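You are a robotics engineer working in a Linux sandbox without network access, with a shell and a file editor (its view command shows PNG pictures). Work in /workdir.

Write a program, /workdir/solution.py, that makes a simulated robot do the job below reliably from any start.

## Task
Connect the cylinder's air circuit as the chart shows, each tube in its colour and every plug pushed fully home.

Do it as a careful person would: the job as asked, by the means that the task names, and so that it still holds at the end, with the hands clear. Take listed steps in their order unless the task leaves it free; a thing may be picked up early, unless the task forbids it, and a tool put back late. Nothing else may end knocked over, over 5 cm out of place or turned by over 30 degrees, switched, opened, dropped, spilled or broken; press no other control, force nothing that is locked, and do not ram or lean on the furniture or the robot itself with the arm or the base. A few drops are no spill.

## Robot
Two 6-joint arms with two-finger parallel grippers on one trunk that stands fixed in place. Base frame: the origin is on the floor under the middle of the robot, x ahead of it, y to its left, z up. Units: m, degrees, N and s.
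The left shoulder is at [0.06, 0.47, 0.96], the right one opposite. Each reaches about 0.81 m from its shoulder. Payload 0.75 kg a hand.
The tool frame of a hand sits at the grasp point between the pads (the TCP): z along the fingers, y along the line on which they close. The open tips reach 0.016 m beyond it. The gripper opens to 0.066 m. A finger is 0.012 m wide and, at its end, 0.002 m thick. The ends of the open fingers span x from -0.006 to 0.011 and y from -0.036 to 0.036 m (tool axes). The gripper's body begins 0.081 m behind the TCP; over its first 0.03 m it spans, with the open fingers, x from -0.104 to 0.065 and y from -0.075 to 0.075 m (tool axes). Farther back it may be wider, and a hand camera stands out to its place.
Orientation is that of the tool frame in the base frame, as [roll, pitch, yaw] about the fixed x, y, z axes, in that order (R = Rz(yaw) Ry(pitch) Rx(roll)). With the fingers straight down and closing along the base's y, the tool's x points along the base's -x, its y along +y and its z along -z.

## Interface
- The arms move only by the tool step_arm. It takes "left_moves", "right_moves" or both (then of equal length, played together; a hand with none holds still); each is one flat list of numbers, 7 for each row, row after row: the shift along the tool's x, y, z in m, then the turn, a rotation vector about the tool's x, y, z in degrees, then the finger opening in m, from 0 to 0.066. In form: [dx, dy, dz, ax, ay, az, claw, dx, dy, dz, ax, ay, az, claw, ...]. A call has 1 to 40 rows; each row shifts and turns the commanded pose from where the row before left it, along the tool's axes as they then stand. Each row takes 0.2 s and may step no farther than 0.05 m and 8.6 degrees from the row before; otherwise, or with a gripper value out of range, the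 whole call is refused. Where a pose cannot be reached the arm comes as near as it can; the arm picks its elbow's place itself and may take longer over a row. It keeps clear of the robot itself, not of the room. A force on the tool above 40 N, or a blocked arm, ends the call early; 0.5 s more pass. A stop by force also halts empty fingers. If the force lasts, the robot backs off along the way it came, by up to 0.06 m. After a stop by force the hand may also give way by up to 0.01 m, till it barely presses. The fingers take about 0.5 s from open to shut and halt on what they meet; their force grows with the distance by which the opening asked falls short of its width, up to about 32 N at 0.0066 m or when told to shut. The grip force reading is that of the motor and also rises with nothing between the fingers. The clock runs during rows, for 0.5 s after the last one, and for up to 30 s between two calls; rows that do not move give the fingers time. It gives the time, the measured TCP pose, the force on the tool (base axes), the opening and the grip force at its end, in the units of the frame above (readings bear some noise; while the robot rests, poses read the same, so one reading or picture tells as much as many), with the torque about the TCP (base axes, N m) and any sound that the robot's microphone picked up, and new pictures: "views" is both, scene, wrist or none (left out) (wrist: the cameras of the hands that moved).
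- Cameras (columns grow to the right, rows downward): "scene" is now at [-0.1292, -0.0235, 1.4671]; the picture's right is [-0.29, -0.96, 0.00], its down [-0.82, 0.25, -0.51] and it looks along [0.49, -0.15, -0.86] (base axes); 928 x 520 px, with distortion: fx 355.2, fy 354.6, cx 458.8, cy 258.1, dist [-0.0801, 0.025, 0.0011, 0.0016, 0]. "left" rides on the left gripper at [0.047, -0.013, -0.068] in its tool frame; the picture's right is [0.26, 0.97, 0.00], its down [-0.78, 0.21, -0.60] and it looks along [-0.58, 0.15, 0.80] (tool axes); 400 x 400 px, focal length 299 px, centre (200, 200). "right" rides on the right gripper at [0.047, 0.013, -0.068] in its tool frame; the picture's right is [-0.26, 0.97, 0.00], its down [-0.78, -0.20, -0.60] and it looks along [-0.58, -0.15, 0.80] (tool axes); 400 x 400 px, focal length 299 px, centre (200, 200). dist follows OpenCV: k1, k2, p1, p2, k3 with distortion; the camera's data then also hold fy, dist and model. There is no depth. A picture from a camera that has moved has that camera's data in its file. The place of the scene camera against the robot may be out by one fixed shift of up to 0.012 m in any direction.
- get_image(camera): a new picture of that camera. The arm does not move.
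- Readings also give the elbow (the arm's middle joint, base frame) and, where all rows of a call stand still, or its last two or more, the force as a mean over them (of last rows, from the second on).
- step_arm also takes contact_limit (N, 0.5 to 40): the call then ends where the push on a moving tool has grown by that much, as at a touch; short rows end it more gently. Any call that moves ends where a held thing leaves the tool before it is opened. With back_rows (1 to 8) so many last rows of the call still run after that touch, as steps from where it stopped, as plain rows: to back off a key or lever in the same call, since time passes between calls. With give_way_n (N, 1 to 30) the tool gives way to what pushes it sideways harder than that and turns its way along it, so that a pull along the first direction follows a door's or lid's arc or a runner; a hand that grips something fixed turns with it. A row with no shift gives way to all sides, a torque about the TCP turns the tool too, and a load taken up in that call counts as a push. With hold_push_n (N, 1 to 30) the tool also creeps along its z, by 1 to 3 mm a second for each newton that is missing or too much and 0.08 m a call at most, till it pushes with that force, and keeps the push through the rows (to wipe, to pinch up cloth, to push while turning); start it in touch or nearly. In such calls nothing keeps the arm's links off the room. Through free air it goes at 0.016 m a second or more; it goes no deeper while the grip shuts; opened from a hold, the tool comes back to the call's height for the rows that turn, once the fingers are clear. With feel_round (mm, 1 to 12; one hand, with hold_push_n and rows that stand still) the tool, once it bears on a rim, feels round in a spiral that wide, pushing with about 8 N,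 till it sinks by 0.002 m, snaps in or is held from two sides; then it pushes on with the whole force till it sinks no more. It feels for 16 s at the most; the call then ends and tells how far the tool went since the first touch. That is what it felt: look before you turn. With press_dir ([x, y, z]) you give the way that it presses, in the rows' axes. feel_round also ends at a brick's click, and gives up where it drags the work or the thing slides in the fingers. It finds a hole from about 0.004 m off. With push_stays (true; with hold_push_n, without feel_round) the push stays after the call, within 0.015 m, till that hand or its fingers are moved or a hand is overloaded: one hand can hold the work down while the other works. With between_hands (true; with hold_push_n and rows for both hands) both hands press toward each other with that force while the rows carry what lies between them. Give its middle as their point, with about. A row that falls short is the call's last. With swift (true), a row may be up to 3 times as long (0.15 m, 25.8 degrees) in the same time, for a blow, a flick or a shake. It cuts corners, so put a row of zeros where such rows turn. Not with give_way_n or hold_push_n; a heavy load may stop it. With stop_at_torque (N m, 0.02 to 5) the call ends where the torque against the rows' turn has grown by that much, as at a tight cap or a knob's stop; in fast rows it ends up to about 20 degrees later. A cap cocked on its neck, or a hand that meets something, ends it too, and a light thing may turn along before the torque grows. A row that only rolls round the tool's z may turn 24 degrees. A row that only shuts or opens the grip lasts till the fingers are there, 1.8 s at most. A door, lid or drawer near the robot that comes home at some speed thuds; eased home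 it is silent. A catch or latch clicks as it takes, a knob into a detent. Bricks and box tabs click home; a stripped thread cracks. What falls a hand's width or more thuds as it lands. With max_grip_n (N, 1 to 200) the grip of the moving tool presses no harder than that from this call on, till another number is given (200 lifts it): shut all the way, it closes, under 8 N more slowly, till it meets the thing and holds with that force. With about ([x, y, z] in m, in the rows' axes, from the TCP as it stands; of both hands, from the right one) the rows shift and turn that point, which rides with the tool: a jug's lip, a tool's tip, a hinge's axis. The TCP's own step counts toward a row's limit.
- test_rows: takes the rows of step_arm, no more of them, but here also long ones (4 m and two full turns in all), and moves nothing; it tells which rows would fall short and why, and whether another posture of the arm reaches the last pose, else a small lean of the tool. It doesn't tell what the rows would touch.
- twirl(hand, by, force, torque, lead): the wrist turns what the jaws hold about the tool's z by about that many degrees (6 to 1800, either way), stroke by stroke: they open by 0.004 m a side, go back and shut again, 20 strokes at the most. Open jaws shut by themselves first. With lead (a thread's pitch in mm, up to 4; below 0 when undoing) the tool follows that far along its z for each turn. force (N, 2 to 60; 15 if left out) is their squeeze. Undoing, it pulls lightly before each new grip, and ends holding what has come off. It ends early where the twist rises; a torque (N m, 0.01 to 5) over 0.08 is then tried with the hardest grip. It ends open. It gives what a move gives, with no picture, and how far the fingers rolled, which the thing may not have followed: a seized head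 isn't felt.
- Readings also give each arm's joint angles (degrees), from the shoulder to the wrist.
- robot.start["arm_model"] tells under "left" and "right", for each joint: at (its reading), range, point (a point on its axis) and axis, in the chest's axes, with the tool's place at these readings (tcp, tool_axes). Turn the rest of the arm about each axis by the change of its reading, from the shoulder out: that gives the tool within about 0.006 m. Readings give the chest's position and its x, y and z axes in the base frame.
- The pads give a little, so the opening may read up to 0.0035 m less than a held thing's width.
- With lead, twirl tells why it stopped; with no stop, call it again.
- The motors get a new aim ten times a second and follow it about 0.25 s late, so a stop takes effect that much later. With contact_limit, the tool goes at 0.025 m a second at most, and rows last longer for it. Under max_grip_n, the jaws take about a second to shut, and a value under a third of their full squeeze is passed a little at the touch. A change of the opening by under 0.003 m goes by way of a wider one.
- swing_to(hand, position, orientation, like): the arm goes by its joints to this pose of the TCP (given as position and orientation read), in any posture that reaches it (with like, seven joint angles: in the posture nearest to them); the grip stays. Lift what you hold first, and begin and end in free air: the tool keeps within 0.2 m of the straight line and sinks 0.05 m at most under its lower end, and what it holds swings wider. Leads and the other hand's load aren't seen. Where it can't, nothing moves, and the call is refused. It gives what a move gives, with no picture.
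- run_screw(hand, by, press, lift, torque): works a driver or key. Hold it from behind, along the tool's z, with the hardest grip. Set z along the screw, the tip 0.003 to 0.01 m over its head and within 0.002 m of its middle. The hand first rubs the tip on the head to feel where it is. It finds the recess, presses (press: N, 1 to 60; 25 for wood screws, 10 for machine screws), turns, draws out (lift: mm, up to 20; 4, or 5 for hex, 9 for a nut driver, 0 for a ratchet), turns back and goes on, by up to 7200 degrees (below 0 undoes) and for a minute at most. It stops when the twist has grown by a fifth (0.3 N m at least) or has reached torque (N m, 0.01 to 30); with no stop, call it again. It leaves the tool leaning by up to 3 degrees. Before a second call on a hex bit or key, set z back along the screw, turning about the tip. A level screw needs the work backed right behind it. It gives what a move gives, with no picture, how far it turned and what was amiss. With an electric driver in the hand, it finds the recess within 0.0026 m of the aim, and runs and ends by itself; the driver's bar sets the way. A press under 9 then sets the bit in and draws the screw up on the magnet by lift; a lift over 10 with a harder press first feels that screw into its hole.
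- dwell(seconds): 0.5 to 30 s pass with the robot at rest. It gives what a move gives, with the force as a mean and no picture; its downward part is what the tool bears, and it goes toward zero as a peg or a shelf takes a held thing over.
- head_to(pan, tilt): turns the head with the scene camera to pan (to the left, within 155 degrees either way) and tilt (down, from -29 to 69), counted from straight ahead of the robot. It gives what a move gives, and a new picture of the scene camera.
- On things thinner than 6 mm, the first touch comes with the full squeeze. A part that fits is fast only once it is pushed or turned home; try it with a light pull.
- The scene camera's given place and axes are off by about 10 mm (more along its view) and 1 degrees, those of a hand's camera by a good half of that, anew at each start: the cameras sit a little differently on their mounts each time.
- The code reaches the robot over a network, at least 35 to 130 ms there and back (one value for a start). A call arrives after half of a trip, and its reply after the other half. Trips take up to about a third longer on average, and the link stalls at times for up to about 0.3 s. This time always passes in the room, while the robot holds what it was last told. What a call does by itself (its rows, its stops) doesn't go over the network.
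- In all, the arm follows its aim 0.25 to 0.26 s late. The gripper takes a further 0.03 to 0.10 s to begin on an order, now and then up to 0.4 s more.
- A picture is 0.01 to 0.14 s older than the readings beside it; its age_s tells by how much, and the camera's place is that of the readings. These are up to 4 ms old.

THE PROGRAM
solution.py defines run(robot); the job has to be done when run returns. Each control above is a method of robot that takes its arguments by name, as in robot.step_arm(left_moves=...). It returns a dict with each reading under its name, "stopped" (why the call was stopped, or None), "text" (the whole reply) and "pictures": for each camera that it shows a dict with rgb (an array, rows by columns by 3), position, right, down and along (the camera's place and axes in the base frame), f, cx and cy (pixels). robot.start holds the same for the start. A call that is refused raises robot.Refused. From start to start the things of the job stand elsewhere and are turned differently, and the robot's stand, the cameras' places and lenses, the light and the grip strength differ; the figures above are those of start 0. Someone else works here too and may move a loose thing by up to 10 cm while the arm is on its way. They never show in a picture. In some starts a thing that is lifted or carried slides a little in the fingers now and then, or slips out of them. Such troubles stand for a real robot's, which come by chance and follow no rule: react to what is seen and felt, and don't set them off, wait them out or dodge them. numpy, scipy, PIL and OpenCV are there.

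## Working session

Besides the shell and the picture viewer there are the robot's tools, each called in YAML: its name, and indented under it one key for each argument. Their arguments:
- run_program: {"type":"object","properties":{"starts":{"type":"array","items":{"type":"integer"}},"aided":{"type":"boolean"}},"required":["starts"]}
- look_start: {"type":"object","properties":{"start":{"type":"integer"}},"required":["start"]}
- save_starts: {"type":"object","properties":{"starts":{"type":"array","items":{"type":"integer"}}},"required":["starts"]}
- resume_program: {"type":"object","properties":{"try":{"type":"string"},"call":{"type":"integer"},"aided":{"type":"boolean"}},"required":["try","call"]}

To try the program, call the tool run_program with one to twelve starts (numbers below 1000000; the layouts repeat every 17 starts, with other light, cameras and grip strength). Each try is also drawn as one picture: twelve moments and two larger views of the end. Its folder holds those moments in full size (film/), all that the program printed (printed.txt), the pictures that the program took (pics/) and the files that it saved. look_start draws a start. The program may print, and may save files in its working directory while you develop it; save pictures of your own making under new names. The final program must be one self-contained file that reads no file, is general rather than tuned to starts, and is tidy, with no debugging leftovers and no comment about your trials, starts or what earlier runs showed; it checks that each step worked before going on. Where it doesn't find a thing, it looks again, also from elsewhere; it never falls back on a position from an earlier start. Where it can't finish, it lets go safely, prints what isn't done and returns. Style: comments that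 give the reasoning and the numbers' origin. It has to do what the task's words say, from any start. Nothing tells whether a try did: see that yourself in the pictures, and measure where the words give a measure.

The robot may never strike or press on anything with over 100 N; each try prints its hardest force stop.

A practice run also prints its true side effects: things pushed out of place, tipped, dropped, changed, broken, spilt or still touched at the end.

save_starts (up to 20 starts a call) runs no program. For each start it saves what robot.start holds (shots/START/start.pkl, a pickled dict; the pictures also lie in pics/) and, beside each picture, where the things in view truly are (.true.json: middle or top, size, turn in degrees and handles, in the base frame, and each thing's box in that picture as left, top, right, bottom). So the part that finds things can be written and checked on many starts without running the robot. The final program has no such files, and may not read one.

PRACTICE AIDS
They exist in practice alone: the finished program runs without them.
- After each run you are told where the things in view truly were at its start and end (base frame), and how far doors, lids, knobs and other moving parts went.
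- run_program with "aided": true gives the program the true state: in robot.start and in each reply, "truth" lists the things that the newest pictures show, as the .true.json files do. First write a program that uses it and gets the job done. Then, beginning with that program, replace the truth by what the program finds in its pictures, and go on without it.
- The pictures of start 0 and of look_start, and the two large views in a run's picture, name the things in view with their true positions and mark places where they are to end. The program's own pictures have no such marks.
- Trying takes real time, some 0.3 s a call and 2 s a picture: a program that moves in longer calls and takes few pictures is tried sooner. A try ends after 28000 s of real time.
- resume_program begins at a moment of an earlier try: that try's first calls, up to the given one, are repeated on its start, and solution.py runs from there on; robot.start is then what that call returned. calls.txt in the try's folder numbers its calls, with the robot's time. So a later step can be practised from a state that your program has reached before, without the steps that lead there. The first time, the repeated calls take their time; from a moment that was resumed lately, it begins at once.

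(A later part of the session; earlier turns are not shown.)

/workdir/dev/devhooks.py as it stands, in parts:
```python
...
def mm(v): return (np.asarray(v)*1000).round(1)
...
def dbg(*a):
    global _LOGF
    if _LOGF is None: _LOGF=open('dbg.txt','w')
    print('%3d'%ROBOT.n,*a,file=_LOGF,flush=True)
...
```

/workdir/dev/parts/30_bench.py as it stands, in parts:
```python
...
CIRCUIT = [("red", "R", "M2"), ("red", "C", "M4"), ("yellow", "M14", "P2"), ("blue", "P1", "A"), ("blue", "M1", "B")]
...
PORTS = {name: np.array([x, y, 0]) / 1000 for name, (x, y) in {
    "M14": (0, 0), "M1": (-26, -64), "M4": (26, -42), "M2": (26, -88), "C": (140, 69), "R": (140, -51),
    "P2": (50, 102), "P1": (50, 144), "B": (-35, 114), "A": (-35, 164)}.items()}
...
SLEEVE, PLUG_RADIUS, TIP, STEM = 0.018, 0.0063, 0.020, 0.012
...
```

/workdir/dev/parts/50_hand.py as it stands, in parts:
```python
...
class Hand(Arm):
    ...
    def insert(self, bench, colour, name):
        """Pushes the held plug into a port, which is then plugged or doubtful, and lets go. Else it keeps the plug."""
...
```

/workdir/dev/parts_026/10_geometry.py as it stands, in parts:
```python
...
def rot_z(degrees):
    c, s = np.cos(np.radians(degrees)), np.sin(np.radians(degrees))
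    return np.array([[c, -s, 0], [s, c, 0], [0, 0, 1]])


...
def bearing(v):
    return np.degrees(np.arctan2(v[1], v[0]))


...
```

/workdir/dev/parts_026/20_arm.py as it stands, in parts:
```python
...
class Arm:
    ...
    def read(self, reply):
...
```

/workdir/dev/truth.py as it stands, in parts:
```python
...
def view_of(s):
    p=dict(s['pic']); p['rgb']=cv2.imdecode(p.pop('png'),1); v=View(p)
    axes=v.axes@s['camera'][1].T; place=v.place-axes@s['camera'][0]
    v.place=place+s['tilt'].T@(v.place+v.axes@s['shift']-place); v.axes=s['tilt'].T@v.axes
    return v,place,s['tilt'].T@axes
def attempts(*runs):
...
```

```bash
cd /workdir; cat dev/truth.py dev/devhooks.py dev/edit.py; ls runs | tail -30
```

```text
import sys,glob,pickle; sys.path.insert(0,'/workdir/dev')
from lib import *
ns={}; load_parts(ns); globals().update({k:v for k,v in ns.items() if not k.startswith('__')})
ns['dbg']=lambda *a:None; ns['dbg_pic']=lambda *a:None; ns['mm']=mm
np.set_printoptions(precision=1,suppress=True,linewidth=200)
def view_of(s):
    p=dict(s['pic']); p['rgb']=cv2.imdecode(p.pop('png'),1); v=View(p)
    axes=v.axes@s['camera'][1].T; place=v.place-axes@s['camera'][0]
    v.place=place+s['tilt'].T@(v.place+v.axes@s['shift']-place); v.axes=s['tilt'].T@v.axes
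    return v,place,s['tilt'].T@axes
def attempts(*runs):
    out=[]
    for d in sorted(sum((glob.glob('/workdir/runs/%s_start*'%a) for a in runs),[])):
        S=pickle.load(open(d+'/states.pkl','rb')); m14=None
        seat=[s for s in S if s['tag']=='seated' and s['snapped']]
        def plug(s,near):
            c=[t for t in s['truth'] if t['name'].endswith('tube plug')]
            return min(c,key=lambda t:np.linalg.norm(np.array(t['centre'])-near)) if c else None
        name=None; o=[]
        for s in S:
            name=s.get('name',name); s['name']=name
            if s['tag']=='seated' and s['snapped']:
                t=plug(s,s['port']); o.append(np.array(t['centre'])-PORTS[name])
        m14=np.median(o,0); m14=np.mean([x for x in o if np.linalg.norm(x-m14)<0.002],0); m14[2]=PORT_TOP
        looks=[]
        for i,s in enumerate(S):
            if s['tag']=='port': looks.append(s); colour=s['colour']
            if s['tag']=='touch':
                P=m14+PORTS[s['name']]; t=plug(s,P+UP*0.02)
                out.append(dict(run=d.split('_start')[-1],s=s,looks=looks[-3:],P=P,true=t,colour=colour,ok=i+1<len(S) and S[i+1]['tag']=='seated' and S[i+1]['snapped'])); looks=[]
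    return out
if __name__=='__main__':
  for a in attempts(*sys.argv[1:]):
    s=a['s']; v,place,axes=view_of(s); M=rot_z(bearing(axes[:,2])); tip=axes@s['held'][1]
    est=place+axes@s['held'][0]+tip*TIP-s['port']; true=np.array(a['true']['centre'])+tip*0.0198-a['P']
    a['row']=np.r_[mm(est@M),mm(true@M)]
    print(a['run'],s['n'],s['hand'][0],s['name'],'ok' if a['ok'] else '--','est',mm(est@M),'true',mm(true@M),'tilt %.0f true %d'%(angle_between(tip,-UP),min(a['true']['tilt'],180-a['true']['tilt'])),np.degrees(tip@M)[:2].round(0),'m %.2f'%min(l['match'] for l in a['looks']))

# ---- development only ----
import pickle, time, os
LOG=[]
def near(r,name,p):
    c=[t for t in r.get('truth',[]) if t['name']==name]
    return min(c,key=lambda t:np.linalg.norm(np.array(t['centre'])-p)) if c else None
def plugs(r,col): return [(t['centre'],t.get('yaw'),t.get('tilt')) for t in r.get('truth',[]) if t['name']==col+' tube plug']
def said(r): return [l for l in r['text'].split('\n') if not l.startswith(('left','right','chest','head','t:'))]
def mm(v): return (np.asarray(v)*1000).round(1)
class Spy:
    """logs every call"""
    def __init__(s,robot): s._r=robot; s.start=robot.start; s.Refused=robot.Refused; s.n=0; s.log=[]
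    def __getattr__(s,name):
        f=getattr(s._r,name)
        def g(**kw):
            r=f(**kw); s.n+=1; s.last=r
            s.log.append((s.n,name,kw,{k:v for k,v in r.items() if k!='pictures'}))
            if r.get('stopped') and 'it sank' not in r['stopped']: dbg('!!',name,'t',r.get('t'),'stopped:',r['stopped'],[ (r[h+'_position'],r[h+'_force'],r[h+'_joint angles']) for h in ('left','right') if h+'_moves' in kw])
            for l in r['text'].split('\n'):
                if l.startswith('heard') or 'out of reach' in l: dbg('  ',l)
            return r
        return g
    def dump(s): pickle.dump(s.log,open('log.pkl','wb')); pickle.dump(STATES,open('states.pkl','wb'))
M14S=[(.481,-.074),(.478,-.057),(.442,-.009),(.425,.069),(.469,.039),(.39,-.018),(.388,-.09),(.378,-.085),(.37,-.005),(.37,-.084),(.46,-.005),(.424,.052),(.378,-.067),(.487,-.106),(.436,-.082),(.363,-.129),(.382,.077)]
def start_no(): return int(os.getcwd().split('start')[-1].split('_')[0])
PICS=[]
def snap(robot,cam,tag,A=None):
    r=robot.get_image(camera=cam); p=r['pictures'][cam]
    PICS.append(dict(tag=tag,cam=cam,pic=p,truth=r.get('truth'),place=None if A is None else A.place,axes=None if A is None else A.axes,gap=None if A is None else A.gap)); return r
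def dump_pics():
    for p in PICS:
        if 'rgb' in p['pic']: p['pic']=dict(p['pic']); p['pic']['png']=cv2.imencode('.png',p['pic'].pop('rgb'))[1]
    pickle.dump(PICS,open('pics.pkl','wb'))
ROBOT=None; _LOGF=None
def dbg(*a):
    global _LOGF
    if _LOGF is None: _LOGF=open('dbg.txt','w')
    print('%3d'%ROBOT.n,*a,file=_LOGF,flush=True)
def deg(R): return np.degrees(cv2.Rodrigues(R)[0].ravel()).round(1)
def seat_text(p):
    m,t=p; below=np.array([-abs(t[2])*np.sign(t[0])*np.sign(t[2]),0,abs(t[0])])
    return 'ahead %.1f deep %.1f y %.1f slant %.0f side %.0f'%(1000*(m@t-(FINGERTIP@t).max()),1000*((FINGERTIP@below).max()-m@below),m[1]*1000,np.degrees(np.arctan2(t[0],t[2])),np.degrees(t[1]))
def dbg_pic(view,tag,a=(),b=()):
    im=np.ascontiguousarray(np.clip(view.rgb,0,255).astype(np.uint8)[...,::-1])
    for pts,col in((a,(0,255,0)),(b,(255,0,255))):
        for u in view.project(np.array(pts).reshape(-1,3)):
            if np.all(np.abs(u)<5000): cv2.circle(im,tuple(np.round(u*8).astype(int)),10,col,-1,cv2.LINE_AA,3)
    cv2.imwrite('d%03d_%s.jpg'%(ROBOT.n,tag),im,[1,92])
def dbg_scene(tag):
    if DBG_SCENES: dbg_pic(View(ROBOT.get_image(camera='scene')['pictures']['scene']),tag)
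def dbg_seated(h,bench,colour,name):
    if DBG_SCENES:
        v=h.look(h.tilt); h.see_held(v,colour,h.tilt); dbg('  seated tip',mm(h.tip_place()-bench.port(name)-h.offset)); dbg_pic(v,'seated'+name,[h.tip_place()],[bench.port(name)+h.offset])
def dbg_touch(h,bench,colour,name):
    if DBG_SCENES:
        v=h.look(h.tilt); h.see_held(v,colour,h.tilt); p,m=fit_port(v,bench.port(name)+h.offset,0.002,0.003); t=h.tip_place()
        ray=p-v.place; q=v.place+ray*(t[2]-v.place[2])/ray[2]
        dbg('  at touch: port %.2f'%m,mm(p-bench.port(name)-h.offset),'tip-port',mm(t-p),'tip-port on plane',mm(t-q)); dbg_pic(v,'touch'+name,[p+heading(a)*0.0075 for a in range(0,360,30)],[t])
DBG_SCENES=False
STATES=[]
def dbg_state(h,tag,port,view=None,**kw):
    if 'truth' not in ROBOT.start: return
    if view is None: ROBOT.get_image(camera=h.hand)
    r=ROBOT.last; p=dict(r['pictures'][h.hand]); p['png']=cv2.imencode('.png',p.pop('rgb'))[1]
    STATES.append(dict(tag=tag,n=ROBOT.n,hand=h.hand,pic=p,truth=r.get('truth'),port=port,held=h.held and tuple(h.held),tilt=h.tilt,shift=h.shift,place=h.place,axes=h.axes,gap=h.gap,camera=(h.camera_place,h.camera_axes),snapped=h.snapped,**kw))
_run=run
def run(robot):
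    global ROBOT
    ROBOT=Spy(robot)
    try: MAIN(ROBOT)
    finally: ROBOT.dump()
MAIN=_run
def sub(f,a,b):
    f='/workdir/dev/parts/'+f; s=open(f).read(); assert s.count(a)==1,(f,a,s.count(a)); open(f,'w').write(s.replace(a,b))
def between(f,a,b,new):
    f='/workdir/dev/parts/'+f; s=open(f).read(); i=s.index(a); j=len(s) if b is None else s.index(b,i); open(f,'w').write(s[:i]+new+s[j:])
024_start115
024_start116
024_start119
024_start15
024_start16
024_start3
025_start113
025_start120
025_start121
025_start16
026_start122
026_start123
026_start124
026_start125
026_start126
026_start127
026_start128
026_start129
026_start130
026_start131
026_start132
026_start133
027_start108
027_start114
027_start120
027_start122
027_start123
027_start125
027_start127
027_start129
```

```bash
cd /workdir; python3 dev/truth.py 027 2>&1 | tail -110; cat /tmp/s4.py /tmp/s5.py
```

```text
108 88 r R ok est [3.1 0.5 0.5] true [0.7 0.8 1.2] tilt 2 true 4 [ 2. -0.] m 0.38
108 121 r M2 ok est [ 2.3  1.8 -0.9] true [-1.4  2.3  0.2] tilt 0 true 3 [-0.  0.] m 0.38
108 183 l C ok est [1.3 0.7 0.6] true [-1.7  1.2  0.3] tilt 6 true 7 [6. 1.] m 0.19
108 215 l M4 ok est [-0.4 -2.  -1. ] true [-3.8 -2.3  1.2] tilt 0 true 5 [-0.  0.] m 0.36
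108 248 r M14 ok est [ 2.8 -0.4 -1.4] true [-0.6 -0.9 -0.7] tilt 6 true 8 [ 6. -2.] m 0.39
108 284 r P2 ok est [ 1.7  0.4 -0.9] true [-7.1  2.3  1.2] tilt 3 true 11 [ 3. -0.] m 0.34
108 323 l P1 ok est [ 1.3 -0.6  0.6] true [-4.4 -1.9  2.3] tilt 4 true 6 [4. 1.] m 0.34
108 363 l A -- est [-0.5 -0.9 -1.6] true [-6.1 -2.3  1.2] tilt 1 true 4 [ 0. -0.] m 0.38
108 377 l A -- est [ 4.5  2.  -1.9] true [-0.7 -0.5 -0.7] tilt 5 true 8 [5. 3.] m 0.24
108 396 l A -- est [-0.6 -0.3  0.2] true [-5.8  1.3  1.4] tilt 7 true 5 [7. 3.] m 0.18
108 414 l A -- est [ 0.9  0.1 -1. ] true [-8.1 -0.5  1.2] tilt 3 true 4 [-2. -2.] m 0.16
108 462 l A -- est [ 0.   0.4 -1.3] true [-6.2 -1.5  1.3] tilt 5 true 7 [5. 2.] m 0.33
108 478 l A -- est [ 0.7  1.8 -0.6] true [-5.5  0.4  1.3] tilt 6 true 7 [5. 2.] m 0.34
108 496 l A -- est [ 0.8  2.7 -2.2] true [-4.8  1.9  1.2] tilt 4 true 5 [4. 1.] m 0.17
108 532 l A ok est [ 0.1 -0.4 -4.1] true [-1.1 -0.9 -2.8] tilt 3 true 2 [-3. -1.] m 0.31
108 565 r M1 ok est [ 1.4 -1.  -1.2] true [-1.8 -0.9  0.2] tilt 1 true 2 [0. 1.] m 0.37
108 597 r B ok est [ 2.9  0.5 -1. ] true [-1.2  0.8  0.2] tilt 2 true 3 [2. 0.] m 0.35
114 90 r R -- est [2.5 1.  0.1] true [2.3 1.8 1.2] tilt 1 true 6 [ 1. -0.] m 0.31
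114 107 r R -- est [ 0.4 -1.5  2. ] true [ 0.7 -3.1  2.2] tilt 0 true 5 [-0.  0.] m 0.42
114 124 r R -- est [ 3.2  0.7 -0.1] true [4.5 1.3 1.2] tilt 1 true 6 [ 1. -0.] m 0.32
114 141 r R -- est [ 1.3 -2.8  1.7] true [ 1.7 -3.9  1.2] tilt 1 true 6 [ 1. -0.] m 0.38
114 177 r R ok est [1.9 0.5 0.1] true [1.6 1.2 0.2] tilt 1 true 6 [1. 0.] m 0.40
114 210 r M2 ok est [ 1.3  0.8 -2.4] true [ 1.   0.9 -2.8] tilt 3 true 4 [ 3. -0.] m 0.18
114 250 l C -- est [ 0.8 -1.9 -0.1] true [-1.  -2.1  1.2] tilt 1 true 2 [1. 0.] m 0.50
114 266 l C ok est [-1.8  1.6 -2. ] true [-3.   1.7  1.2] tilt 2 true 6 [2. 0.] m 0.53
114 299 l M4 ok est [ 2.6  0.9 -3.3] true [ 0.5  0.1 -2.8] tilt 0 true 1 [ 0. -0.] m 0.45
114 336 r M14 ok est [ 2.5 -0.2  1.1] true [0.4 1.1 2.2] tilt 0 true 2 [0. 0.] m 0.49
114 369 r P2 ok est [1.4 0.2 0.2] true [0.3 0.7 0.3] tilt 4 true 5 [ 4. -1.] m 0.49
114 405 l P1 ok est [ 1.1  0.5 -1.8] true [-1.2 -0.3  0.2] tilt 2 true 2 [1. 1.] m 0.50
114 441 l A ok est [ 1.9 -0.5  0.3] true [-0.9 -2.1  1.2] tilt 1 true 3 [1. 0.] m 0.45
114 483 r M1 -- est [ 2.5  1.  -0.2] true [3.3 2.1 1.2] tilt 0 true 6 [ 0. -0.] m 0.46
114 500 r M1 ok est [ 1.9  1.1 -0.9] true [ 0.1  1.  -0.8] tilt 0 true 3 [-0.  0.] m 0.45
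114 532 r B ok est [ 0.7  0.6 -1.6] true [-2.1  1.7  1.2] tilt 0 true 2 [ 0. -0.] m 0.52
120 95 r R -- est [2.4 0.1 2.9] true [ 4.  -0.7  2.2] tilt 2 true 2 [-2.  0.] m 0.00
120 116 r R -- est [ 0.5 -1.1  0.4] true [ 0.9 -4.5  1.2] tilt 0 true 1 [-0. -0.] m 0.00
120 131 r R ok est [3.2 2.  1.8] true [3.6 1.1 0.2] tilt 0 true 2 [ 0. -0.] m 0.00
120 171 r M2 ok est [ 1.2 -1.  -1.3] true [-1.1 -1.8  0.2] tilt 0 true 2 [-0. -0.] m 0.51
120 208 l C ok est [-1.6 -0.3 -1.1] true [-5.   0.2  1.3] tilt 4 true 6 [4. 1.] m 0.47
120 243 l M4 ok est [ 0.   0.5 -2.6] true [-3.   0.1  0.2] tilt 3 true 4 [-2. -1.] m 0.39
120 280 r M14 ok est [1.8 1.2 0.4] true [-1.1  1.4  1.2] tilt 1 true 3 [ 0. -0.] m 0.48
120 314 r P2 ok est [2.  0.5 0.6] true [ 2.4 -0.3  0.2] tilt 3 true 5 [ 3. -0.] m 0.13
120 349 l P1 ok est [ 0.8  0.  -0.9] true [-4.7  0.1  1.2] tilt 3 true 1 [-3. -1.] m 0.47
120 381 l A ok est [-0.6 -1.1 -1.7] true [-6.2 -2.3  1.2] tilt 0 true 3 [ 0. -0.] m 0.44
120 419 r M1 ok est [ 3.1 -0.4  3.1] true [ 1.6 -0.2  4.2] tilt 0 true 2 [ 0. -0.] m 0.55
120 453 r B ok est [ 1.9 -1.9  0.1] true [-0.2 -2.4  0.2] tilt 1 true 4 [ 1. -0.] m 0.60
122 55 l R ok est [ 1.6  0.5 -1.5] true [-0.6 -0.8 -1.8] tilt 3 true 6 [3. 0.] m 0.43
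122 89 r M2 ok est [ 1.6  0.5 -0.9] true [-3.1  2.   1.2] tilt 0 true 4 [ 0. -0.] m 0.43
122 128 l C ok est [ 1.1  0.5 -0.8] true [ 0.4 -0.5  0.2] tilt 2 true 7 [2. 0.] m 0.29
122 165 l M4 ok est [ 0.7 -0.2 -1.7] true [-4.  -1.   0.2] tilt 1 true 6 [ 1. -0.] m 0.33
122 230 l P2 ok est [ 2.1  0.4 -4.2] true [ 0.6  0.2 -3.8] tilt 1 true 2 [0. 0.] m 0.31
122 262 l M14 -- est [ 2.3 -0.3  0.4] true [-4.1 -1.9  0.3] tilt 5 true 0 [5. 1.] m 0.39
122 279 l M14 ok est [ 2.   2.  -0.5] true [-0.3  1.9  0.2] tilt 1 true 2 [-0. -1.] m 0.35
122 317 l P1 ok est [ 1.   0.3 -1.2] true [-3.5 -1.4  0.2] tilt 1 true 3 [0. 1.] m 0.41
122 354 l A ok est [ 1.1 -0.4 -1.3] true [-4.3 -1.1  1.2] tilt 1 true 3 [1. 0.] m 0.44
122 389 r M1 ok est [ 2.6 -0.8 -0.9] true [1.  0.2 0.2] tilt 0 true 3 [0. 0.] m 0.42
122 424 r B ok est [2.1 1.4 0.2] true [0.5 1.8 1.2] tilt 1 true 3 [1. 0.] m 0.53
123 89 r R ok est [3.  0.3 0.5] true [1.5 0.7 0.2] tilt 0 true 3 [0. 0.] m 0.44
123 124 r M2 ok est [ 2.3  0.4 -0.7] true [0.3 0.  0.2] tilt 0 true 3 [0. 0.] m 0.50
123 161 l C ok est [ 1.2  0.7 -1.8] true [-3.2  0.2  0.2] tilt 3 true 8 [3. 1.] m 0.47
123 195 l M4 ok est [ 2.6 -0.2  1.6] true [-0.6 -1.4  3.2] tilt 2 true 6 [2. 0.] m 0.54
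123 230 r M14 ok est [ 1.2  0.3 -2. ] true [-1.3  0.4 -0.8] tilt 0 true 2 [-0.  0.] m 0.55
123 261 r P2 -- est [ 2.7  1.4 -0.2] true [2.7 1.2 0.2] tilt 1 true 6 [-1.  0.] m 0.53
123 277 r P2 ok est [ 3.2 -0.5  0.8] true [-2.2 -0.7  4.2] tilt 1 true 4 [-1.  1.] m 0.51
123 314 l P1 ok est [ 2.6  0.1 -2.1] true [-1.4 -1.   0.2] tilt 1 true 3 [-0.  1.] m 0.51
123 350 l A ok est [3.1 0.8 0.9] true [-1.2 -0.7  2.3] tilt 5 true 7 [5. 1.] m 0.49
123 381 r M1 ok est [ 2.4  0.9 -3.4] true [ 1.1  0.7 -1.8] tilt 1 true 2 [1. 0.] m 0.57
123 416 r B ok est [ 1.   0.5 -1.6] true [-1.9  1.   0.2] tilt 0 true 1 [-0.  0.] m 0.55
125 87 r R ok est [ 1.5  0.2 -1.9] true [ 0.   0.6 -1.8] tilt 1 true 3 [ 1. -0.] m 0.37
125 120 r M2 ok est [ 1.7 -0.2 -2. ] true [-0.9 -0.  -0.8] tilt 1 true 3 [ 1. -0.] m 0.50
125 155 l C ok est [ 0.7 -0.1 -3.5] true [-1.6  0.7 -1.8] tilt 2 true 6 [2. 1.] m 0.47
125 187 l M4 ok est [ 0.8  0.2 -2.8] true [-1.5 -0.4 -1.8] tilt 0 true 5 [-0.  0.] m 0.41
125 226 r M14 ok est [ 1.   0.4 -0.8] true [-2.   1.1  0.2] tilt 1 true 1 [-1.  0.] m 0.35
125 255 r P2 ok est [ 2.9  0.9 -1.4] true [1.3 0.5 0.2] tilt 0 true 4 [ 0. -0.] m 0.51
125 347 l P1 ok est [ 1.5  0.  -3.2] true [-0.9 -0.2 -2.8] tilt 1 true 3 [-0.  0.] m 0.41
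125 383 l A -- est [ 0.4 -0.3 -2. ] true [-5.8 -1.4  1.2] tilt 1 true 4 [ 1. -0.] m 0.45
125 401 l A ok est [ 1.4  2.3 -1.2] true [-3.8  2.   1.2] tilt 0 true 2 [ 0. -0.] m 0.44
125 476 r M1 ok est [ 2.   0.7 -1.1] true [0.4 0.1 0.2] tilt 0 true 3 [0. 0.] m 0.52
125 509 r B ok est [ 1.5 -0.1 -1.8] true [-1.8  0.3  0.2] tilt 1 true 2 [0. 1.] m 0.51
127 94 r M2 ok est [ 2.4 -0.3 -2.8] true [ 0.1  0.1 -1.8] tilt 1 true 4 [ 1. -0.] m 0.50
127 126 r R ok est [ 2.4 -1.2 -1.5] true [ 0.1 -0.4  0.2] tilt 3 true 6 [3. 0.] m 0.53
127 163 l C ok est [ 1.3 -0.4  0.6] true [-0.2 -0.4  1.2] tilt 0 true 4 [ 0. -0.] m 0.46
127 230 l M4 -- est [ 1.  -0.6  6. ] true [-3.6  6.8  1.2] tilt 4 true 4 [-3.  0.] m 0.08
127 247 l M4 ok est [3.2 0.6 0.2] true [2.8 0.7 1.2] tilt 3 true 4 [3. 0.] m 0.34
127 285 r M14 ok est [ 1.8 -1.1 -2.2] true [-0.1  0.3 -0.8] tilt 0 true 5 [ 0. -0.] m 0.58
127 324 r P2 ok est [1.5 0.3 0.4] true [2.7 0.3 0.2] tilt 2 true 1 [-2. -0.] m 0.59
127 358 l P1 ok est [ 1.8 -0.1 -3.7] true [-0.3 -0.3 -2.8] tilt 0 true 3 [-0. -0.] m 0.59
127 387 l A ok est [ 1.  -0.2 -1.3] true [-2.6 -1.8  0.2] tilt 1 true 4 [1. 0.] m 0.56
127 423 r M1 ok est [ 3.5 -0.5  0.5] true [ 2.7 -0.1  1.2] tilt 0 true 3 [0. 0.] m 0.43
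127 457 r B ok est [ 2.5  0.5 -1.5] true [-0.2  1.5  0.2] tilt 1 true 3 [1. 1.] m 0.58
129 86 r R ok est [3.3 0.9 4.1] true [0.9 0.5 5.2] tilt 1 true 8 [ 1. -0.] m 0.44
129 121 r M2 -- est [ 3.5 -0.8  0.3] true [ 0.7 -0.2  0.2] tilt 2 true 7 [ 0. -2.] m 0.22
129 144 r M2 -- est [ 2.8  0.5 -0.4] true [-0.3  0.8  0.2] tilt 2 true 4 [-2.  1.] m 0.30
129 165 r M2 -- est [ 3.9 -1.3  1.7] true [ 1.3 -1.9  0.2] tilt 4 true 5 [2. 4.] m 0.20
129 208 r M2 ok est [4.  0.  0.7] true [2.9 0.2 0.2] tilt 3 true 2 [ 3. -1.] m 0.40
129 260 l C ok est [ 1.8 -0.1 -1.3] true [-2.5 -2.2  1.2] tilt 1 true 2 [-1.  0.] m 0.52
129 295 l M4 ok est [ 1.  -0.9 -1.7] true [-2.9 -1.5  1.2] tilt 1 true 4 [1. 0.] m 0.49
129 357 l P2 ok est [ 0.4 -0.8  0.1] true [-1.1 -1.5  1.2] tilt 1 true 2 [ 1. -0.] m 0.49
129 391 l M14 -- est [ 1.2 -0.7 -1. ] true [ 1.2 -1.1  0.2] tilt 3 true 4 [-3. -1.] m 0.52
129 409 l M14 -- est [ 1.6  0.3 -1.8] true [-0.5 -1.  -0.8] tilt 0 true 2 [ 0. -0.] m 0.43
129 428 l M14 -- est [ 2.   0.3 -1.5] true [-0.2 -0.8 -0.8] tilt 3 true 3 [-3. -0.] m 0.31
129 447 l M14 -- est [ 1.6  0.4 -1. ] true [-0.7 -0.4 -0.8] tilt 2 true 3 [-2. -1.] m 0.23
129 510 l M14 ok est [ 0.3 -0.6 -0.3] true [-2.  -1.1  0.2] tilt 0 true 1 [-0.  0.] m 0.41
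129 550 l P1 ok est [-0.  -1.6 -0.4] true [-1.8 -2.7  0.2] tilt 1 true 2 [-1. -0.] m 0.60
129 580 l A ok est [ 2.4  0.3 -0.8] true [-0.9 -0.  -0.8] tilt 1 true 1 [ 1. -0.] m 0.30
129 615 r M1 ok est [ 1.9 -0.3 -3. ] true [-1.6  0.5 -0.8] tilt 2 true 5 [-2. -0.] m 0.55
129 648 r B ok est [ 3.5 -0.3 -0.9] true [1.2 0.3 0.2] tilt 2 true 7 [ 2. -0.] m 0.55
import sys; sys.path.insert(0,'/workdir/dev'); from truth import *
A=attempts('027')
for a in A:
    s=a['s']; v,place,axes=view_of(s); M=rot_z(bearing(axes[:,2])); tip=axes@s['held'][1]
    a['est']=mm((place+axes@s['held'][0]+tip*TIP-s['port'])@M); a['tru']=mm((np.array(a['true']['centre'])+tip*0.0198-a['P'])@M)
    # new fit in the touch picture
    plug,m=fit_plug(v,a['colour'],Plug(place+axes@s['held'][0],tip),0.002,4); port,pm=fit_port(v,s['port'],0.002,0.0002,s['name'])
    T=plug.middle+plug.tip*TIP; ray=T-v.place; on=v.place+ray*(port[2]-v.place[2])/ray[2]
    a['vis']=mm((T-port)@M); a['plane']=mm((on-port)@M); a['pm']=pm; a['el']=np.degrees(np.arcsin(-unit(ray)[2])); a['dtip']=np.degrees((plug.tip-tip)@M); a['dmid']=mm((plug.middle-place-axes@s['held'][0])@M); a['dport']=mm((port-s['port'])@M)
    a['tru2']=mm((np.array(a['true']['centre'])+plug.tip*0.0198-a['P'])@M); a['tilt2']=angle_between(plug.tip,-UP); a['tt']=min(a['true']['tilt'],180-a['true']['tilt']); a['tilt1']=angle_between(tip,-UP)
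pickle.dump(A,open('/tmp/A.pkl','wb'))
for h in('left','right'):
    for run in sorted({a['run'] for a in A}):
        S=[a for a in A if a['s']['hand']==h and a['run']==run]; g=lambda k:np.array([a[k] for a in S])
        print(h,run,len(S),'true-est',np.median(g('tru')-g('est'),0),(g('tru')-g('est')).std(0),'true-plane',np.median(g('tru2')-g('plane'),0)[:2],(g('tru2')-g('plane')).std(0)[:2],'dport',np.median(g('dport'),0),'dmid',np.median(g('dmid'),0),'dtip',np.median(g('dtip'),0)[:2],'el %.0f'%g('el').mean(),mm(S[-1]['s']['shift']))
import sys; sys.path.insert(0,'/workdir/dev'); from truth import *
A=pickle.load(open('/tmp/A.pkl','rb'))
for h in('left','right'):
    for c in COLOURS:
        S=[a for a in A if a['s']['hand']==h and a['colour']==c]; g=lambda k:np.array([a[k] for a in S])
        if S: print(h,c,len(S),'true-est',np.median(g('tru')-g('est'),0),(g('tru')-g('est')).std(0),'tilt est %.1f true %.1f'%(g('tilt1').mean(),g('tt').mean()))
t=np.array([a['tru'] for a in A]); ok=np.array([a['ok'] for a in A]); r=np.hypot(t[:,0],t[:,1])
for lo in range(0,8): m=(r>=lo)&(r<lo+1); print(lo,ok[m].sum(),m.sum(),end=' | ')
print()
for lo in range(-8,6,2): m=(t[:,0]>=lo)&(t[:,0]<lo+2); print(lo,ok[m].sum(),m.sum(),end=' | ')
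print(); tt=np.array([a['tt'] for a in A])
for lo in range(0,10): m=tt==lo; print(lo,ok[m].sum(),m.sum(),end=' | ')
```

```bash
cd /workdir; cat > /tmp/s6.py <<'EOF'
import sys,re; sys.path.insert(0,'/workdir/dev'); from truth import *
for a in attempts('027'):
    if a['ok']: continue
    s=a['s']; v,place,axes=view_of(s); M=rot_z(bearing(axes[:,2])); tip=axes@s['held'][1]
    est=place+axes@s['held'][0]+tip*TIP-s['port']; true=np.array(a['true']['centre'])+tip*0.0198-a['P']
    L=[l for l in open('/workdir/runs/027_start%s/dbg.txt'%a['run']) if l[:3].strip().isdigit() and s['n']<=int(l[:3])<=s['n']+1 and 'felt' in l]
    f=np.array([float(x) for x in re.search(r'\[(.*?)\]',L[0]).group(1).split()]) if L else np.zeros(3)
    print(a['run'],s['n'],s['hand'][0],s['name'],'est',mm(est@M),'true',mm(true@M),'felt',(f@M).round(1),L and L[0][-34:-1])
EOF
python3 /tmp/s6.py; python3 dev/ins.py 025 026 | tail -30
```

```text
108 363 l A est [-0.5 -0.9 -1.6] true [-6.1 -2.3  1.2] felt [ -6.6  -3.7 -14. ]  : it sank and bears again, or is
108 377 l A est [ 4.5  2.  -1.9] true [-0.7 -0.5 -0.7] felt [ 12.    2.8 -10. ] .8  -7.5 -10. ] [-5.5  7.8 13.5] 
108 396 l A est [-0.6 -0.3  0.2] true [-5.8  1.3  1.4] felt [ -8.5  -2.6 -12.3]  : it sank and bears again, or is
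108 414 l A est [ 0.9  0.1 -1. ] true [-8.1 -0.5  1.2] felt [  2.5   4.1 -14. ]  : it sank and bears again, or is
108 462 l A est [ 0.   0.4 -1.3] true [-6.2 -1.5  1.3] felt [ -5.7  -8.2 -13.4]  : it sank and bears again, or is
108 478 l A est [ 0.7  1.8 -0.6] true [-5.5  0.4  1.3] felt [ -1.6  -9.9 -12.8]  : it sank and bears again, or is
108 496 l A est [ 0.8  2.7 -2.2] true [-4.8  1.9  1.2] felt [ -6.4  -4.4 -14.6]  : it sank and bears again, or is
114 90 r R est [2.5 1.  0.1] true [2.3 1.8 1.2] felt [  9.5   2.3 -14. ]  ): it sank and bears again, or i
114 107 r R est [ 0.4 -1.5  2. ] true [ 0.7 -3.1  2.2] felt [ -7.4 -14.  -12.1]  ): it sank and bears again, or i
114 124 r R est [ 3.2  0.7 -0.1] true [4.5 1.3 1.2] felt [  7.    8.5 -12.5]  ): it sank and bears again, or i
114 141 r R est [ 1.3 -2.8  1.7] true [ 1.7 -3.9  1.2] felt [  4.6  -8.4 -11.8]  ): it sank and bears again, or i
114 250 l C est [ 0.8 -1.9 -0.1] true [-1.  -2.1  1.2] felt [ 10.3   1.  -13.3]   7.2  -7.5 -13.3] [0.1 0.  8.9] 
114 483 r M1 est [ 2.5  1.  -0.2] true [3.3 2.1 1.2] felt [  2.9 -10.4 -14.7]  ): it sank and bears again, or i
120 95 r R est [2.4 0.1 2.9] true [ 4.  -0.7  2.2] felt [  6.7   8.5 -11.2]  ): it sank and bears again, or i
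120 116 r R est [ 0.5 -1.1  0.4] true [ 0.9 -4.5  1.2] felt [ -2.3 -10.2 -11.8]  ): it sank and bears again, or i
122 262 l M14 est [ 2.3 -0.3  0.4] true [-4.1 -1.9  0.3] felt [ -5.9  -6.  -10.9]  : it sank and bears again, or is
123 261 r P2 est [ 2.7  1.4 -0.2] true [2.7 1.2 0.2] felt [  3.4   8.2 -13.3]  ): it sank and bears again, or i
125 383 l A est [ 0.4 -0.3 -2. ] true [-5.8 -1.4  1.2] felt [ -4.4  -9.7 -13.6]  : it sank and bears again, or is
127 230 l M4 est [ 1.  -0.6  6. ] true [-3.6  6.8  1.2] felt [-9.6 -2.7 -6.5]  : it sank and bears again, or is
129 121 r M2 est [ 3.5 -0.8  0.3] true [ 0.7 -0.2  0.2] felt [ 0.6  0.1 -6.4]  ): it sank and bears again, or i
129 144 r M2 est [ 2.8  0.5 -0.4] true [-0.3  0.8  0.2] felt [ -0.7  -0.5 -11. ] .2  -0.8 -11. ] [ 5.4 12.1  6.9] 
129 165 r M2 est [ 3.9 -1.3  1.7] true [ 1.3 -1.9  0.2] felt [ 0.2  1.4 -7.4]  ): it sank and bears again, or i
129 391 l M14 est [ 1.2 -0.7 -1. ] true [ 1.2 -1.1  0.2] felt [-0.   0.3 -7.6]  : it sank and bears again, or is
129 409 l M14 est [ 1.6  0.3 -1.8] true [-0.5 -1.  -0.8] felt [ 4.5  0.7 -9.3]  : it sank and bears again, or is
129 428 l M14 est [ 2.   0.3 -1.5] true [-0.2 -0.8 -0.8] felt [ 2.3  1.1 -9.5]  : it sank and bears again, or is
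129 447 l M14 est [ 1.6  0.4 -1. ] true [-0.7 -0.4 -0.8] felt [ 0.3  0.8 -9.3]  : it sank and bears again, or is
start122 223 l P2 [0.44, 0.49, 0.54] sl57 a5 d6 q5 -31 [ 2.   0.6 -2.3] [ -4.2  -3.5 -14.5] 9s 
start122 244 l P2 [0.36, 0.3, 0.26] sl67 a4 d6 q5 -48 [ 0.7  0.8 -0.2] [ -8.8   6.5 -13. ] 13s 
start122 260 l P2 [0.49, 0.42, 0.27] sl67 a3 d7 q5 -49 [ 1.2 -1.1 -0. ] [ 4.5  0.4 -6.8] 3s 
start122 303 l P2 [0.43, 0.44, 0.54] sl58 a4 d4 q5 -31 [ 0.7 -0.5 -1.7] [ -7.7  -4.9 -14.4] 9s 
start122 419 l A [0.52, 0.45, 0.54] sl56 a4 d2 q5 -41 [2.1 0.7 0.2] [ -0.7   9.2 -14.8] 12s 
start122 432 l A [0.42, 0.44, 0.5] sl60 a3 d3 q5 -49 [ 2.7 -2.  -1.2] [ -1.8 -14.8 -14.2] 13s 
start122 449 l A [0.48, 0.28, 0.3] sl68 a1 d4 q5 -61 [ 0.8  2.3 -0.1] [ -1.6  10.7 -13.2] 10s 
start122 487 l A [0.5, 0.42, 0.55] sl56 a6 d2 q5 -42 [ 1.3  1.  -2. ] [ -7.4  -0.  -13.5] 10s 
start122 502 l A [0.45, 0.46, 0.5] sl55 a5 d3 q5 -48 [ 3.7 -0.4 -0.6] [ -5.2  -0.1 -12.2] 8s 
start123 83 r R [0.61, 0.57, 0.45] sl62 a6 d7 q5 -18 [ 2.9  1.4 -1.2] [  5.5   9.  -13.8] 9s 
start123 99 r R [0.41, 0.47, 0.4] sl52 a5 d6 q5 -7 [ 1.6 -2.6 -1. ] [ 11.1  -0.6 -13.5] 9s 
start123 141 r M2 [0.51, 0.28, 0.23] sl61 a3 d2 q5 -24 [ 2.2 -1.1 -1.2] [  4.7  10.4 -15. ] 15s 
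start123 157 r M2 [0.5, 0.4, 0.5] sl51 a2 d-1 q5 -10 [ 1.7 -2.1 -0.3] [  4.4  10.  -16.1] 17s 
start123 172 r M2 [0.61, 0.34, 0.37] sl37 a1 d-0 q5 12 [ 0.7 -1.8 -2.1] [ 4.9  0.7 -9.6] 8s 
start123 193 r M2 [0.45, 0.39, 0.3] sl45 a-3 d-0 q5 -17 [ 2.3 -1.3  2.5] [ 8.8  2.2 -8.4] 14s 
start123 233 r M2 [0.56, 0.31, 0.29] sl54 a4 d5 q5 -22 [ 2.5  1.9 -1.2] [-0.2  0.7 -7.3] 6s 
start125 308 l A [0.49, 0.46, 0.54] sl54 a3 d4 q5 -33 [ 1.9  0.4 -1. ] [ -5.  -10.1 -13.2] 14s 
start125 324 l A [0.46, 0.43, 0.51] sl59 a2 d4 q5 -39 [ 1.5  2.3 -0.7] [  6.1  10.  -13.1] 11s 
start125 339 l A [0.52, 0.38, 0.3] sl62 a2 d5 q5 -50 [ 0.4 -1.1  0.3] [ -3.9 -15.6 -12. ] 14s 
start125 355 l A [0.47, 0.37, 0.34] sl67 a1 d5 q5 -52 [1.4 2.3 0.1] [ -8.8  -0.1 -12. ] 9s 
start126 122 r M2 [0.4, 0.37, 0.29] sl58 a3 d5 q5 -39 [ 4.4 -0.   2.5] [ 0.9 -0.5 -7.7] 13s 
start127 116 r M2 [0.32, 0.47, 0.41] sl55 a4 d4 q5 -25 [ 2.2 -0.  -0.4] [  7.6   8.  -12.5] 9s 
start127 129 r M2 [0.6, 0.3, 0.55] sl55 a4 d4 q5 -26 [ 0.1 -2.7  1.2] [ 1.3  0.7 -8.6] 7s 
start127 151 r M2 [0.65, 0.57, 0.23] sl60 a3 d4 q5 -36 [-0.9 -1.9  0.4] [ 1.6  0.6 -8. ] 10s 
start127 314 r P2 [0.63, 0.27, 0.62] sl60 a3 d5 q5 -20 [2.2 2.6 1.3] [-1.2 -7.8  3.6] 10s 
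start129 120 r M2 [0.56, 0.37, 0.23] sl60 a3 d5 q5 -19 [ 1.2 -0.6 -2.1] [ 1.8 -0.2 -7.8] 5s 
start129 463 l P1 [0.54, 0.47, 0.34] sl67 a1 d-9 q5 -43 [-0.9 -1.8 -5.4] None 0s 
start131 270 r P2 [0.52, 0.5, 0.54] sl59 a3 d5 q5 -21 [-0.2 -0.1 -4.4] None 0s 
start132 271 r P2 [0.59, 0.56, 0.47] sl60 a3 d8 q5 -29 [ 0.5 -0.3 -1.5] [  7.9  -9.2 -13. ] 11s 
start133 90 r R [0.48, 0.46, 0.48] sl58 a3 d3 q5 -14 [ 2.1 -2.   2. ] [ 10.1   5.9 -13.7] 12s 
```

```bash
cd /workdir; cat > /tmp/s7.py <<'EOF'
import sys,re,glob; sys.path.insert(0,'/workdir/dev'); from truth import *
mate={a:b for c,a,b in CIRCUIT}; mate.update({b:a for a,b in mate.items()})
rows=[]
for d in sorted(sum((glob.glob('/workdir/runs/%s_start*'%a) for a in sys.argv[1:]),[])):
    L=open(d+'/dbg.txt').read().split('\n'); plugged=set()
    idx=[i for i,l in enumerate(L) if ' MOVE ' in l]+[len(L)]
    for i,j in zip(idx,idx[1:]):
        prev=[l for l in L[:i] if l[4:].startswith('chart')][-1]; plugged=set(re.findall(r'(\w+)\*',prev))
        m=re.search(r'MOVE (\w+) (plug in|hand over|lay down) (\w+) (\w+) .*?\) \[(.*?)\]',L[i])
        if m.group(2)=='lay down': continue
        port=m.group(4); p=np.array([float(x) for x in m.group(5).split()])
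        seg=L[i:j]; n=sum('touch' in l for l in seg); pm=[float(re.search(r'port \w+ (-?[\d.]+)',l).group(1)) for l in seg if '  port ' in l]
        if not pm: continue
        snap=any('snap' in l for l in seg); bound=sum(('bear 18' in l) for l in seg)-0
        second=mate[port] in plugged
        a=PORTS[mate[port]][:2]*1000; q=PORTS[port][:2]*1000
        ang=(bearing(p[:2]-a)-bearing(q-a)+180)%360-180
        rows.append((second,port,m.group(3)[0],round(ang),n,snap,bound,min(pm),d[-7:]))
for r in sorted((r for r in rows if r[0]),key=lambda r:(r[1],r[3])): print(*r[1:],'   <<<' if r[4]>1 or not r[5] else '')
F=[r for r in rows if not r[0]]; print('first',len(F),sum(r[4]==1 and r[5] for r in F),sum(r[6]>0 for r in F))
EOF
python3 /tmp/s7.py 025 026 027
```

```text
A l -98 1 True 0 0.53 tart124 
A l -98 1 True 0 0.56 tart127 
A l -88 1 True 0 0.51 tart127 
A l -84 1 True 0 0.27 tart133 
A l -81 1 True 0 0.44 tart120 
A l -78 3 False 0 0.17 tart108    <<<
A l -72 1 True 0 0.49 start16 
A l -72 1 True 0 0.47 tart129 
A l -71 1 True 0 0.51 tart121 
A l -69 4 False 0 0.3 tart125    <<<
A l -69 1 True 0 0.3 tart129 
A l -68 4 True 1 0.3 tart120    <<<
A l -65 1 True 0 0.49 tart123 
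A l -62 3 True 0 0.42 tart122    <<<
A l -62 1 True 0 0.36 tart132 
A l -61 1 True 0 0.49 tart113 
A l -61 1 True 0 0.54 tart123 
A l -61 1 True 0 0.44 tart122 
A l -60 3 False 0 0.28 tart122    <<<
A l -60 4 False 1 0.16 tart108    <<<
A l -58 1 True 0 0.46 tart125 
A l -58 1 True 0 0.31 tart108 
A l -57 1 True 0 0.45 tart114 
A l -57 2 True 0 0.44 tart125    <<<
A l -55 1 True 0 0.46 tart131 
A l -54 1 True 0 0.43 tart130 
A l -53 1 True 0 0.52 tart128 
A l -38 1 True 0 0.49 tart126 
B r -178 1 True 0 0.53 tart129 
B r -178 1 True 0 0.53 tart122 
B r -174 1 True 0 0.64 tart120 
B r -173 1 True 0 0.6 tart120 
B r -172 1 True 0 0.5 tart124 
B r -171 1 True 0 0.54 tart113 
B r -171 1 True 0 0.55 tart123 
B r -170 1 True 0 0.54 tart123 
B r -169 1 True 0 0.46 tart122 
B r -169 1 True 0 0.52 tart114 
B r -167 1 True 0 0.59 tart127 
B r -166 1 True 0 0.4 tart125 
B r -166 1 True 0 0.61 tart130 
B r -165 1 True 0 0.57 tart131 
B r -165 1 True 0 0.35 tart108 
B r -163 1 True 0 0.52 tart128 
B r -161 1 True 0 0.56 start16 
B r -161 1 True 0 0.54 tart126 
B r -160 1 True 0 0.58 tart127 
B r -159 1 True 0 0.51 tart125 
B r 160 1 True 0 0.43 tart133 
B r 170 1 True 0 0.37 tart121 
B r 178 1 True 0 0.61 tart132 
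B r 179 1 True 0 0.55 tart129 
C r -134 1 True 0 0.54 tart132 
M14 l -163 1 True 0 0.41 tart129 
M14 l -160 1 True 0 0.4 tart122 
M14 l -158 2 True 0 0.35 tart122    <<<
M14 l -146 1 True 0 0.55 tart129 
M14 l -144 4 False 4 0.23 tart129    <<<
M2 r 14 1 True 0 0.49 start16 
M2 r 21 1 True 0 0.4 tart129 
M2 r 25 1 True 0 0.51 tart122 
M2 r 26 2 True 1 0.29 tart123    <<<
M2 r 27 1 True 0 0.43 tart122 
M2 r 33 1 True 0 0.48 tart133 
M2 r 39 3 False 3 0.2 tart129    <<<
M2 r 40 2 True 1 0.0 tart120    <<<
M2 r 40 4 False 2 0.23 tart123    <<<
M2 r 41 2 True 1 0.23 tart129    <<<
M2 r 46 2 True 1 0.29 tart126    <<<
M2 r 46 1 True 0 0.38 tart108 
M2 r 46 1 True 0 0.0 tart120 
M2 r 47 1 True 0 0.32 tart124 
M2 r 48 1 True 0 0.34 tart113 
M2 r 48 1 True 0 0.42 tart128 
M2 r 48 1 True 0 0.18 tart114 
M2 r 48 1 True 0 0.5 tart123 
M2 r 49 4 True 2 0.23 tart127    <<<
M2 r 51 1 True 0 0.29 tart121 
M2 r 51 1 True 0 0.56 tart132 
M2 r 55 1 True 0 0.61 tart130 
M2 r 64 1 True 0 0.5 tart125 
M2 r 65 1 True 0 0.49 tart125 
M4 l -141 1 True 0 0.52 tart124 
M4 l -139 1 True 0 0.52 tart127 
M4 l -138 1 True 0 0.41 tart125 
M4 l -137 2 True 0 0.08 tart127    <<<
M4 l -134 1 True 0 0.45 tart114 
M4 l -133 1 True 0 0.45 tart121 
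M4 l -132 1 True 0 0.36 tart108 
M4 l -132 1 True 0 0.54 tart123 
M4 l -131 1 True 0 0.36 tart113 
M4 l -130 1 True 0 0.53 tart128 
M4 l -130 1 True 0 0.43 tart130 
M4 l -130 1 True 0 0.51 tart131 
M4 l -129 1 True 0 0.42 tart122 
M4 l -129 1 True 0 0.5 tart125 
M4 l -128 1 True 0 0.54 start16 
M4 l -128 1 True 0 0.47 tart123 
M4 l -127 1 True 0 0.33 tart122 
M4 l -126 1 True 0 0.32 tart126 
M4 l -123 1 True 0 0.39 tart133 
M4 l -121 1 True 0 0.45 tart129 
M4 l -116 1 True 0 0.49 tart129 
M4 l -104 1 True 0 0.39 tart120 
M4 l -100 1 True 0 0.38 tart120 
P2 r -168 3 True 0 0.24 tart120    <<<
P2 r -167 1 True 0 0.49 tart114 
P2 r -166 1 True 0 0.13 tart120 
P2 r -163 1 True 0 0.52 tart125 
P2 r -163 1 True 0 0.51 tart126 
P2 r -162 1 True 1 0.34 tart108 
P2 r -162 1 True 0 0.51 tart125 
P2 r -161 1 True 0 0.6 tart124 
P2 r -161 2 True 1 0.38 tart131    <<<
P2 r -161 1 True 0 0.5 tart133 
P2 r -158 2 True 0 0.27 tart127    <<<
P2 r -158 1 True 0 0.64 tart128 
P2 r -158 1 True 0 0.59 tart127 
P2 r -157 1 True 0 0.57 start16 
P2 r -156 2 True 1 0.18 tart113    <<<
P2 r -154 2 True 0 0.47 tart132    <<<
P2 r -148 2 True 0 0.51 tart123    <<<
P2 r -109 1 True 0 0.37 tart121 
P2 r 177 1 True 0 0.55 tart123 
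P2 r 177 1 True 0 0.61 tart130 
R r -72 1 True 0 0.09 tart131 
R r -56 1 True 0 0.53 tart127 
first 123 113 4
```

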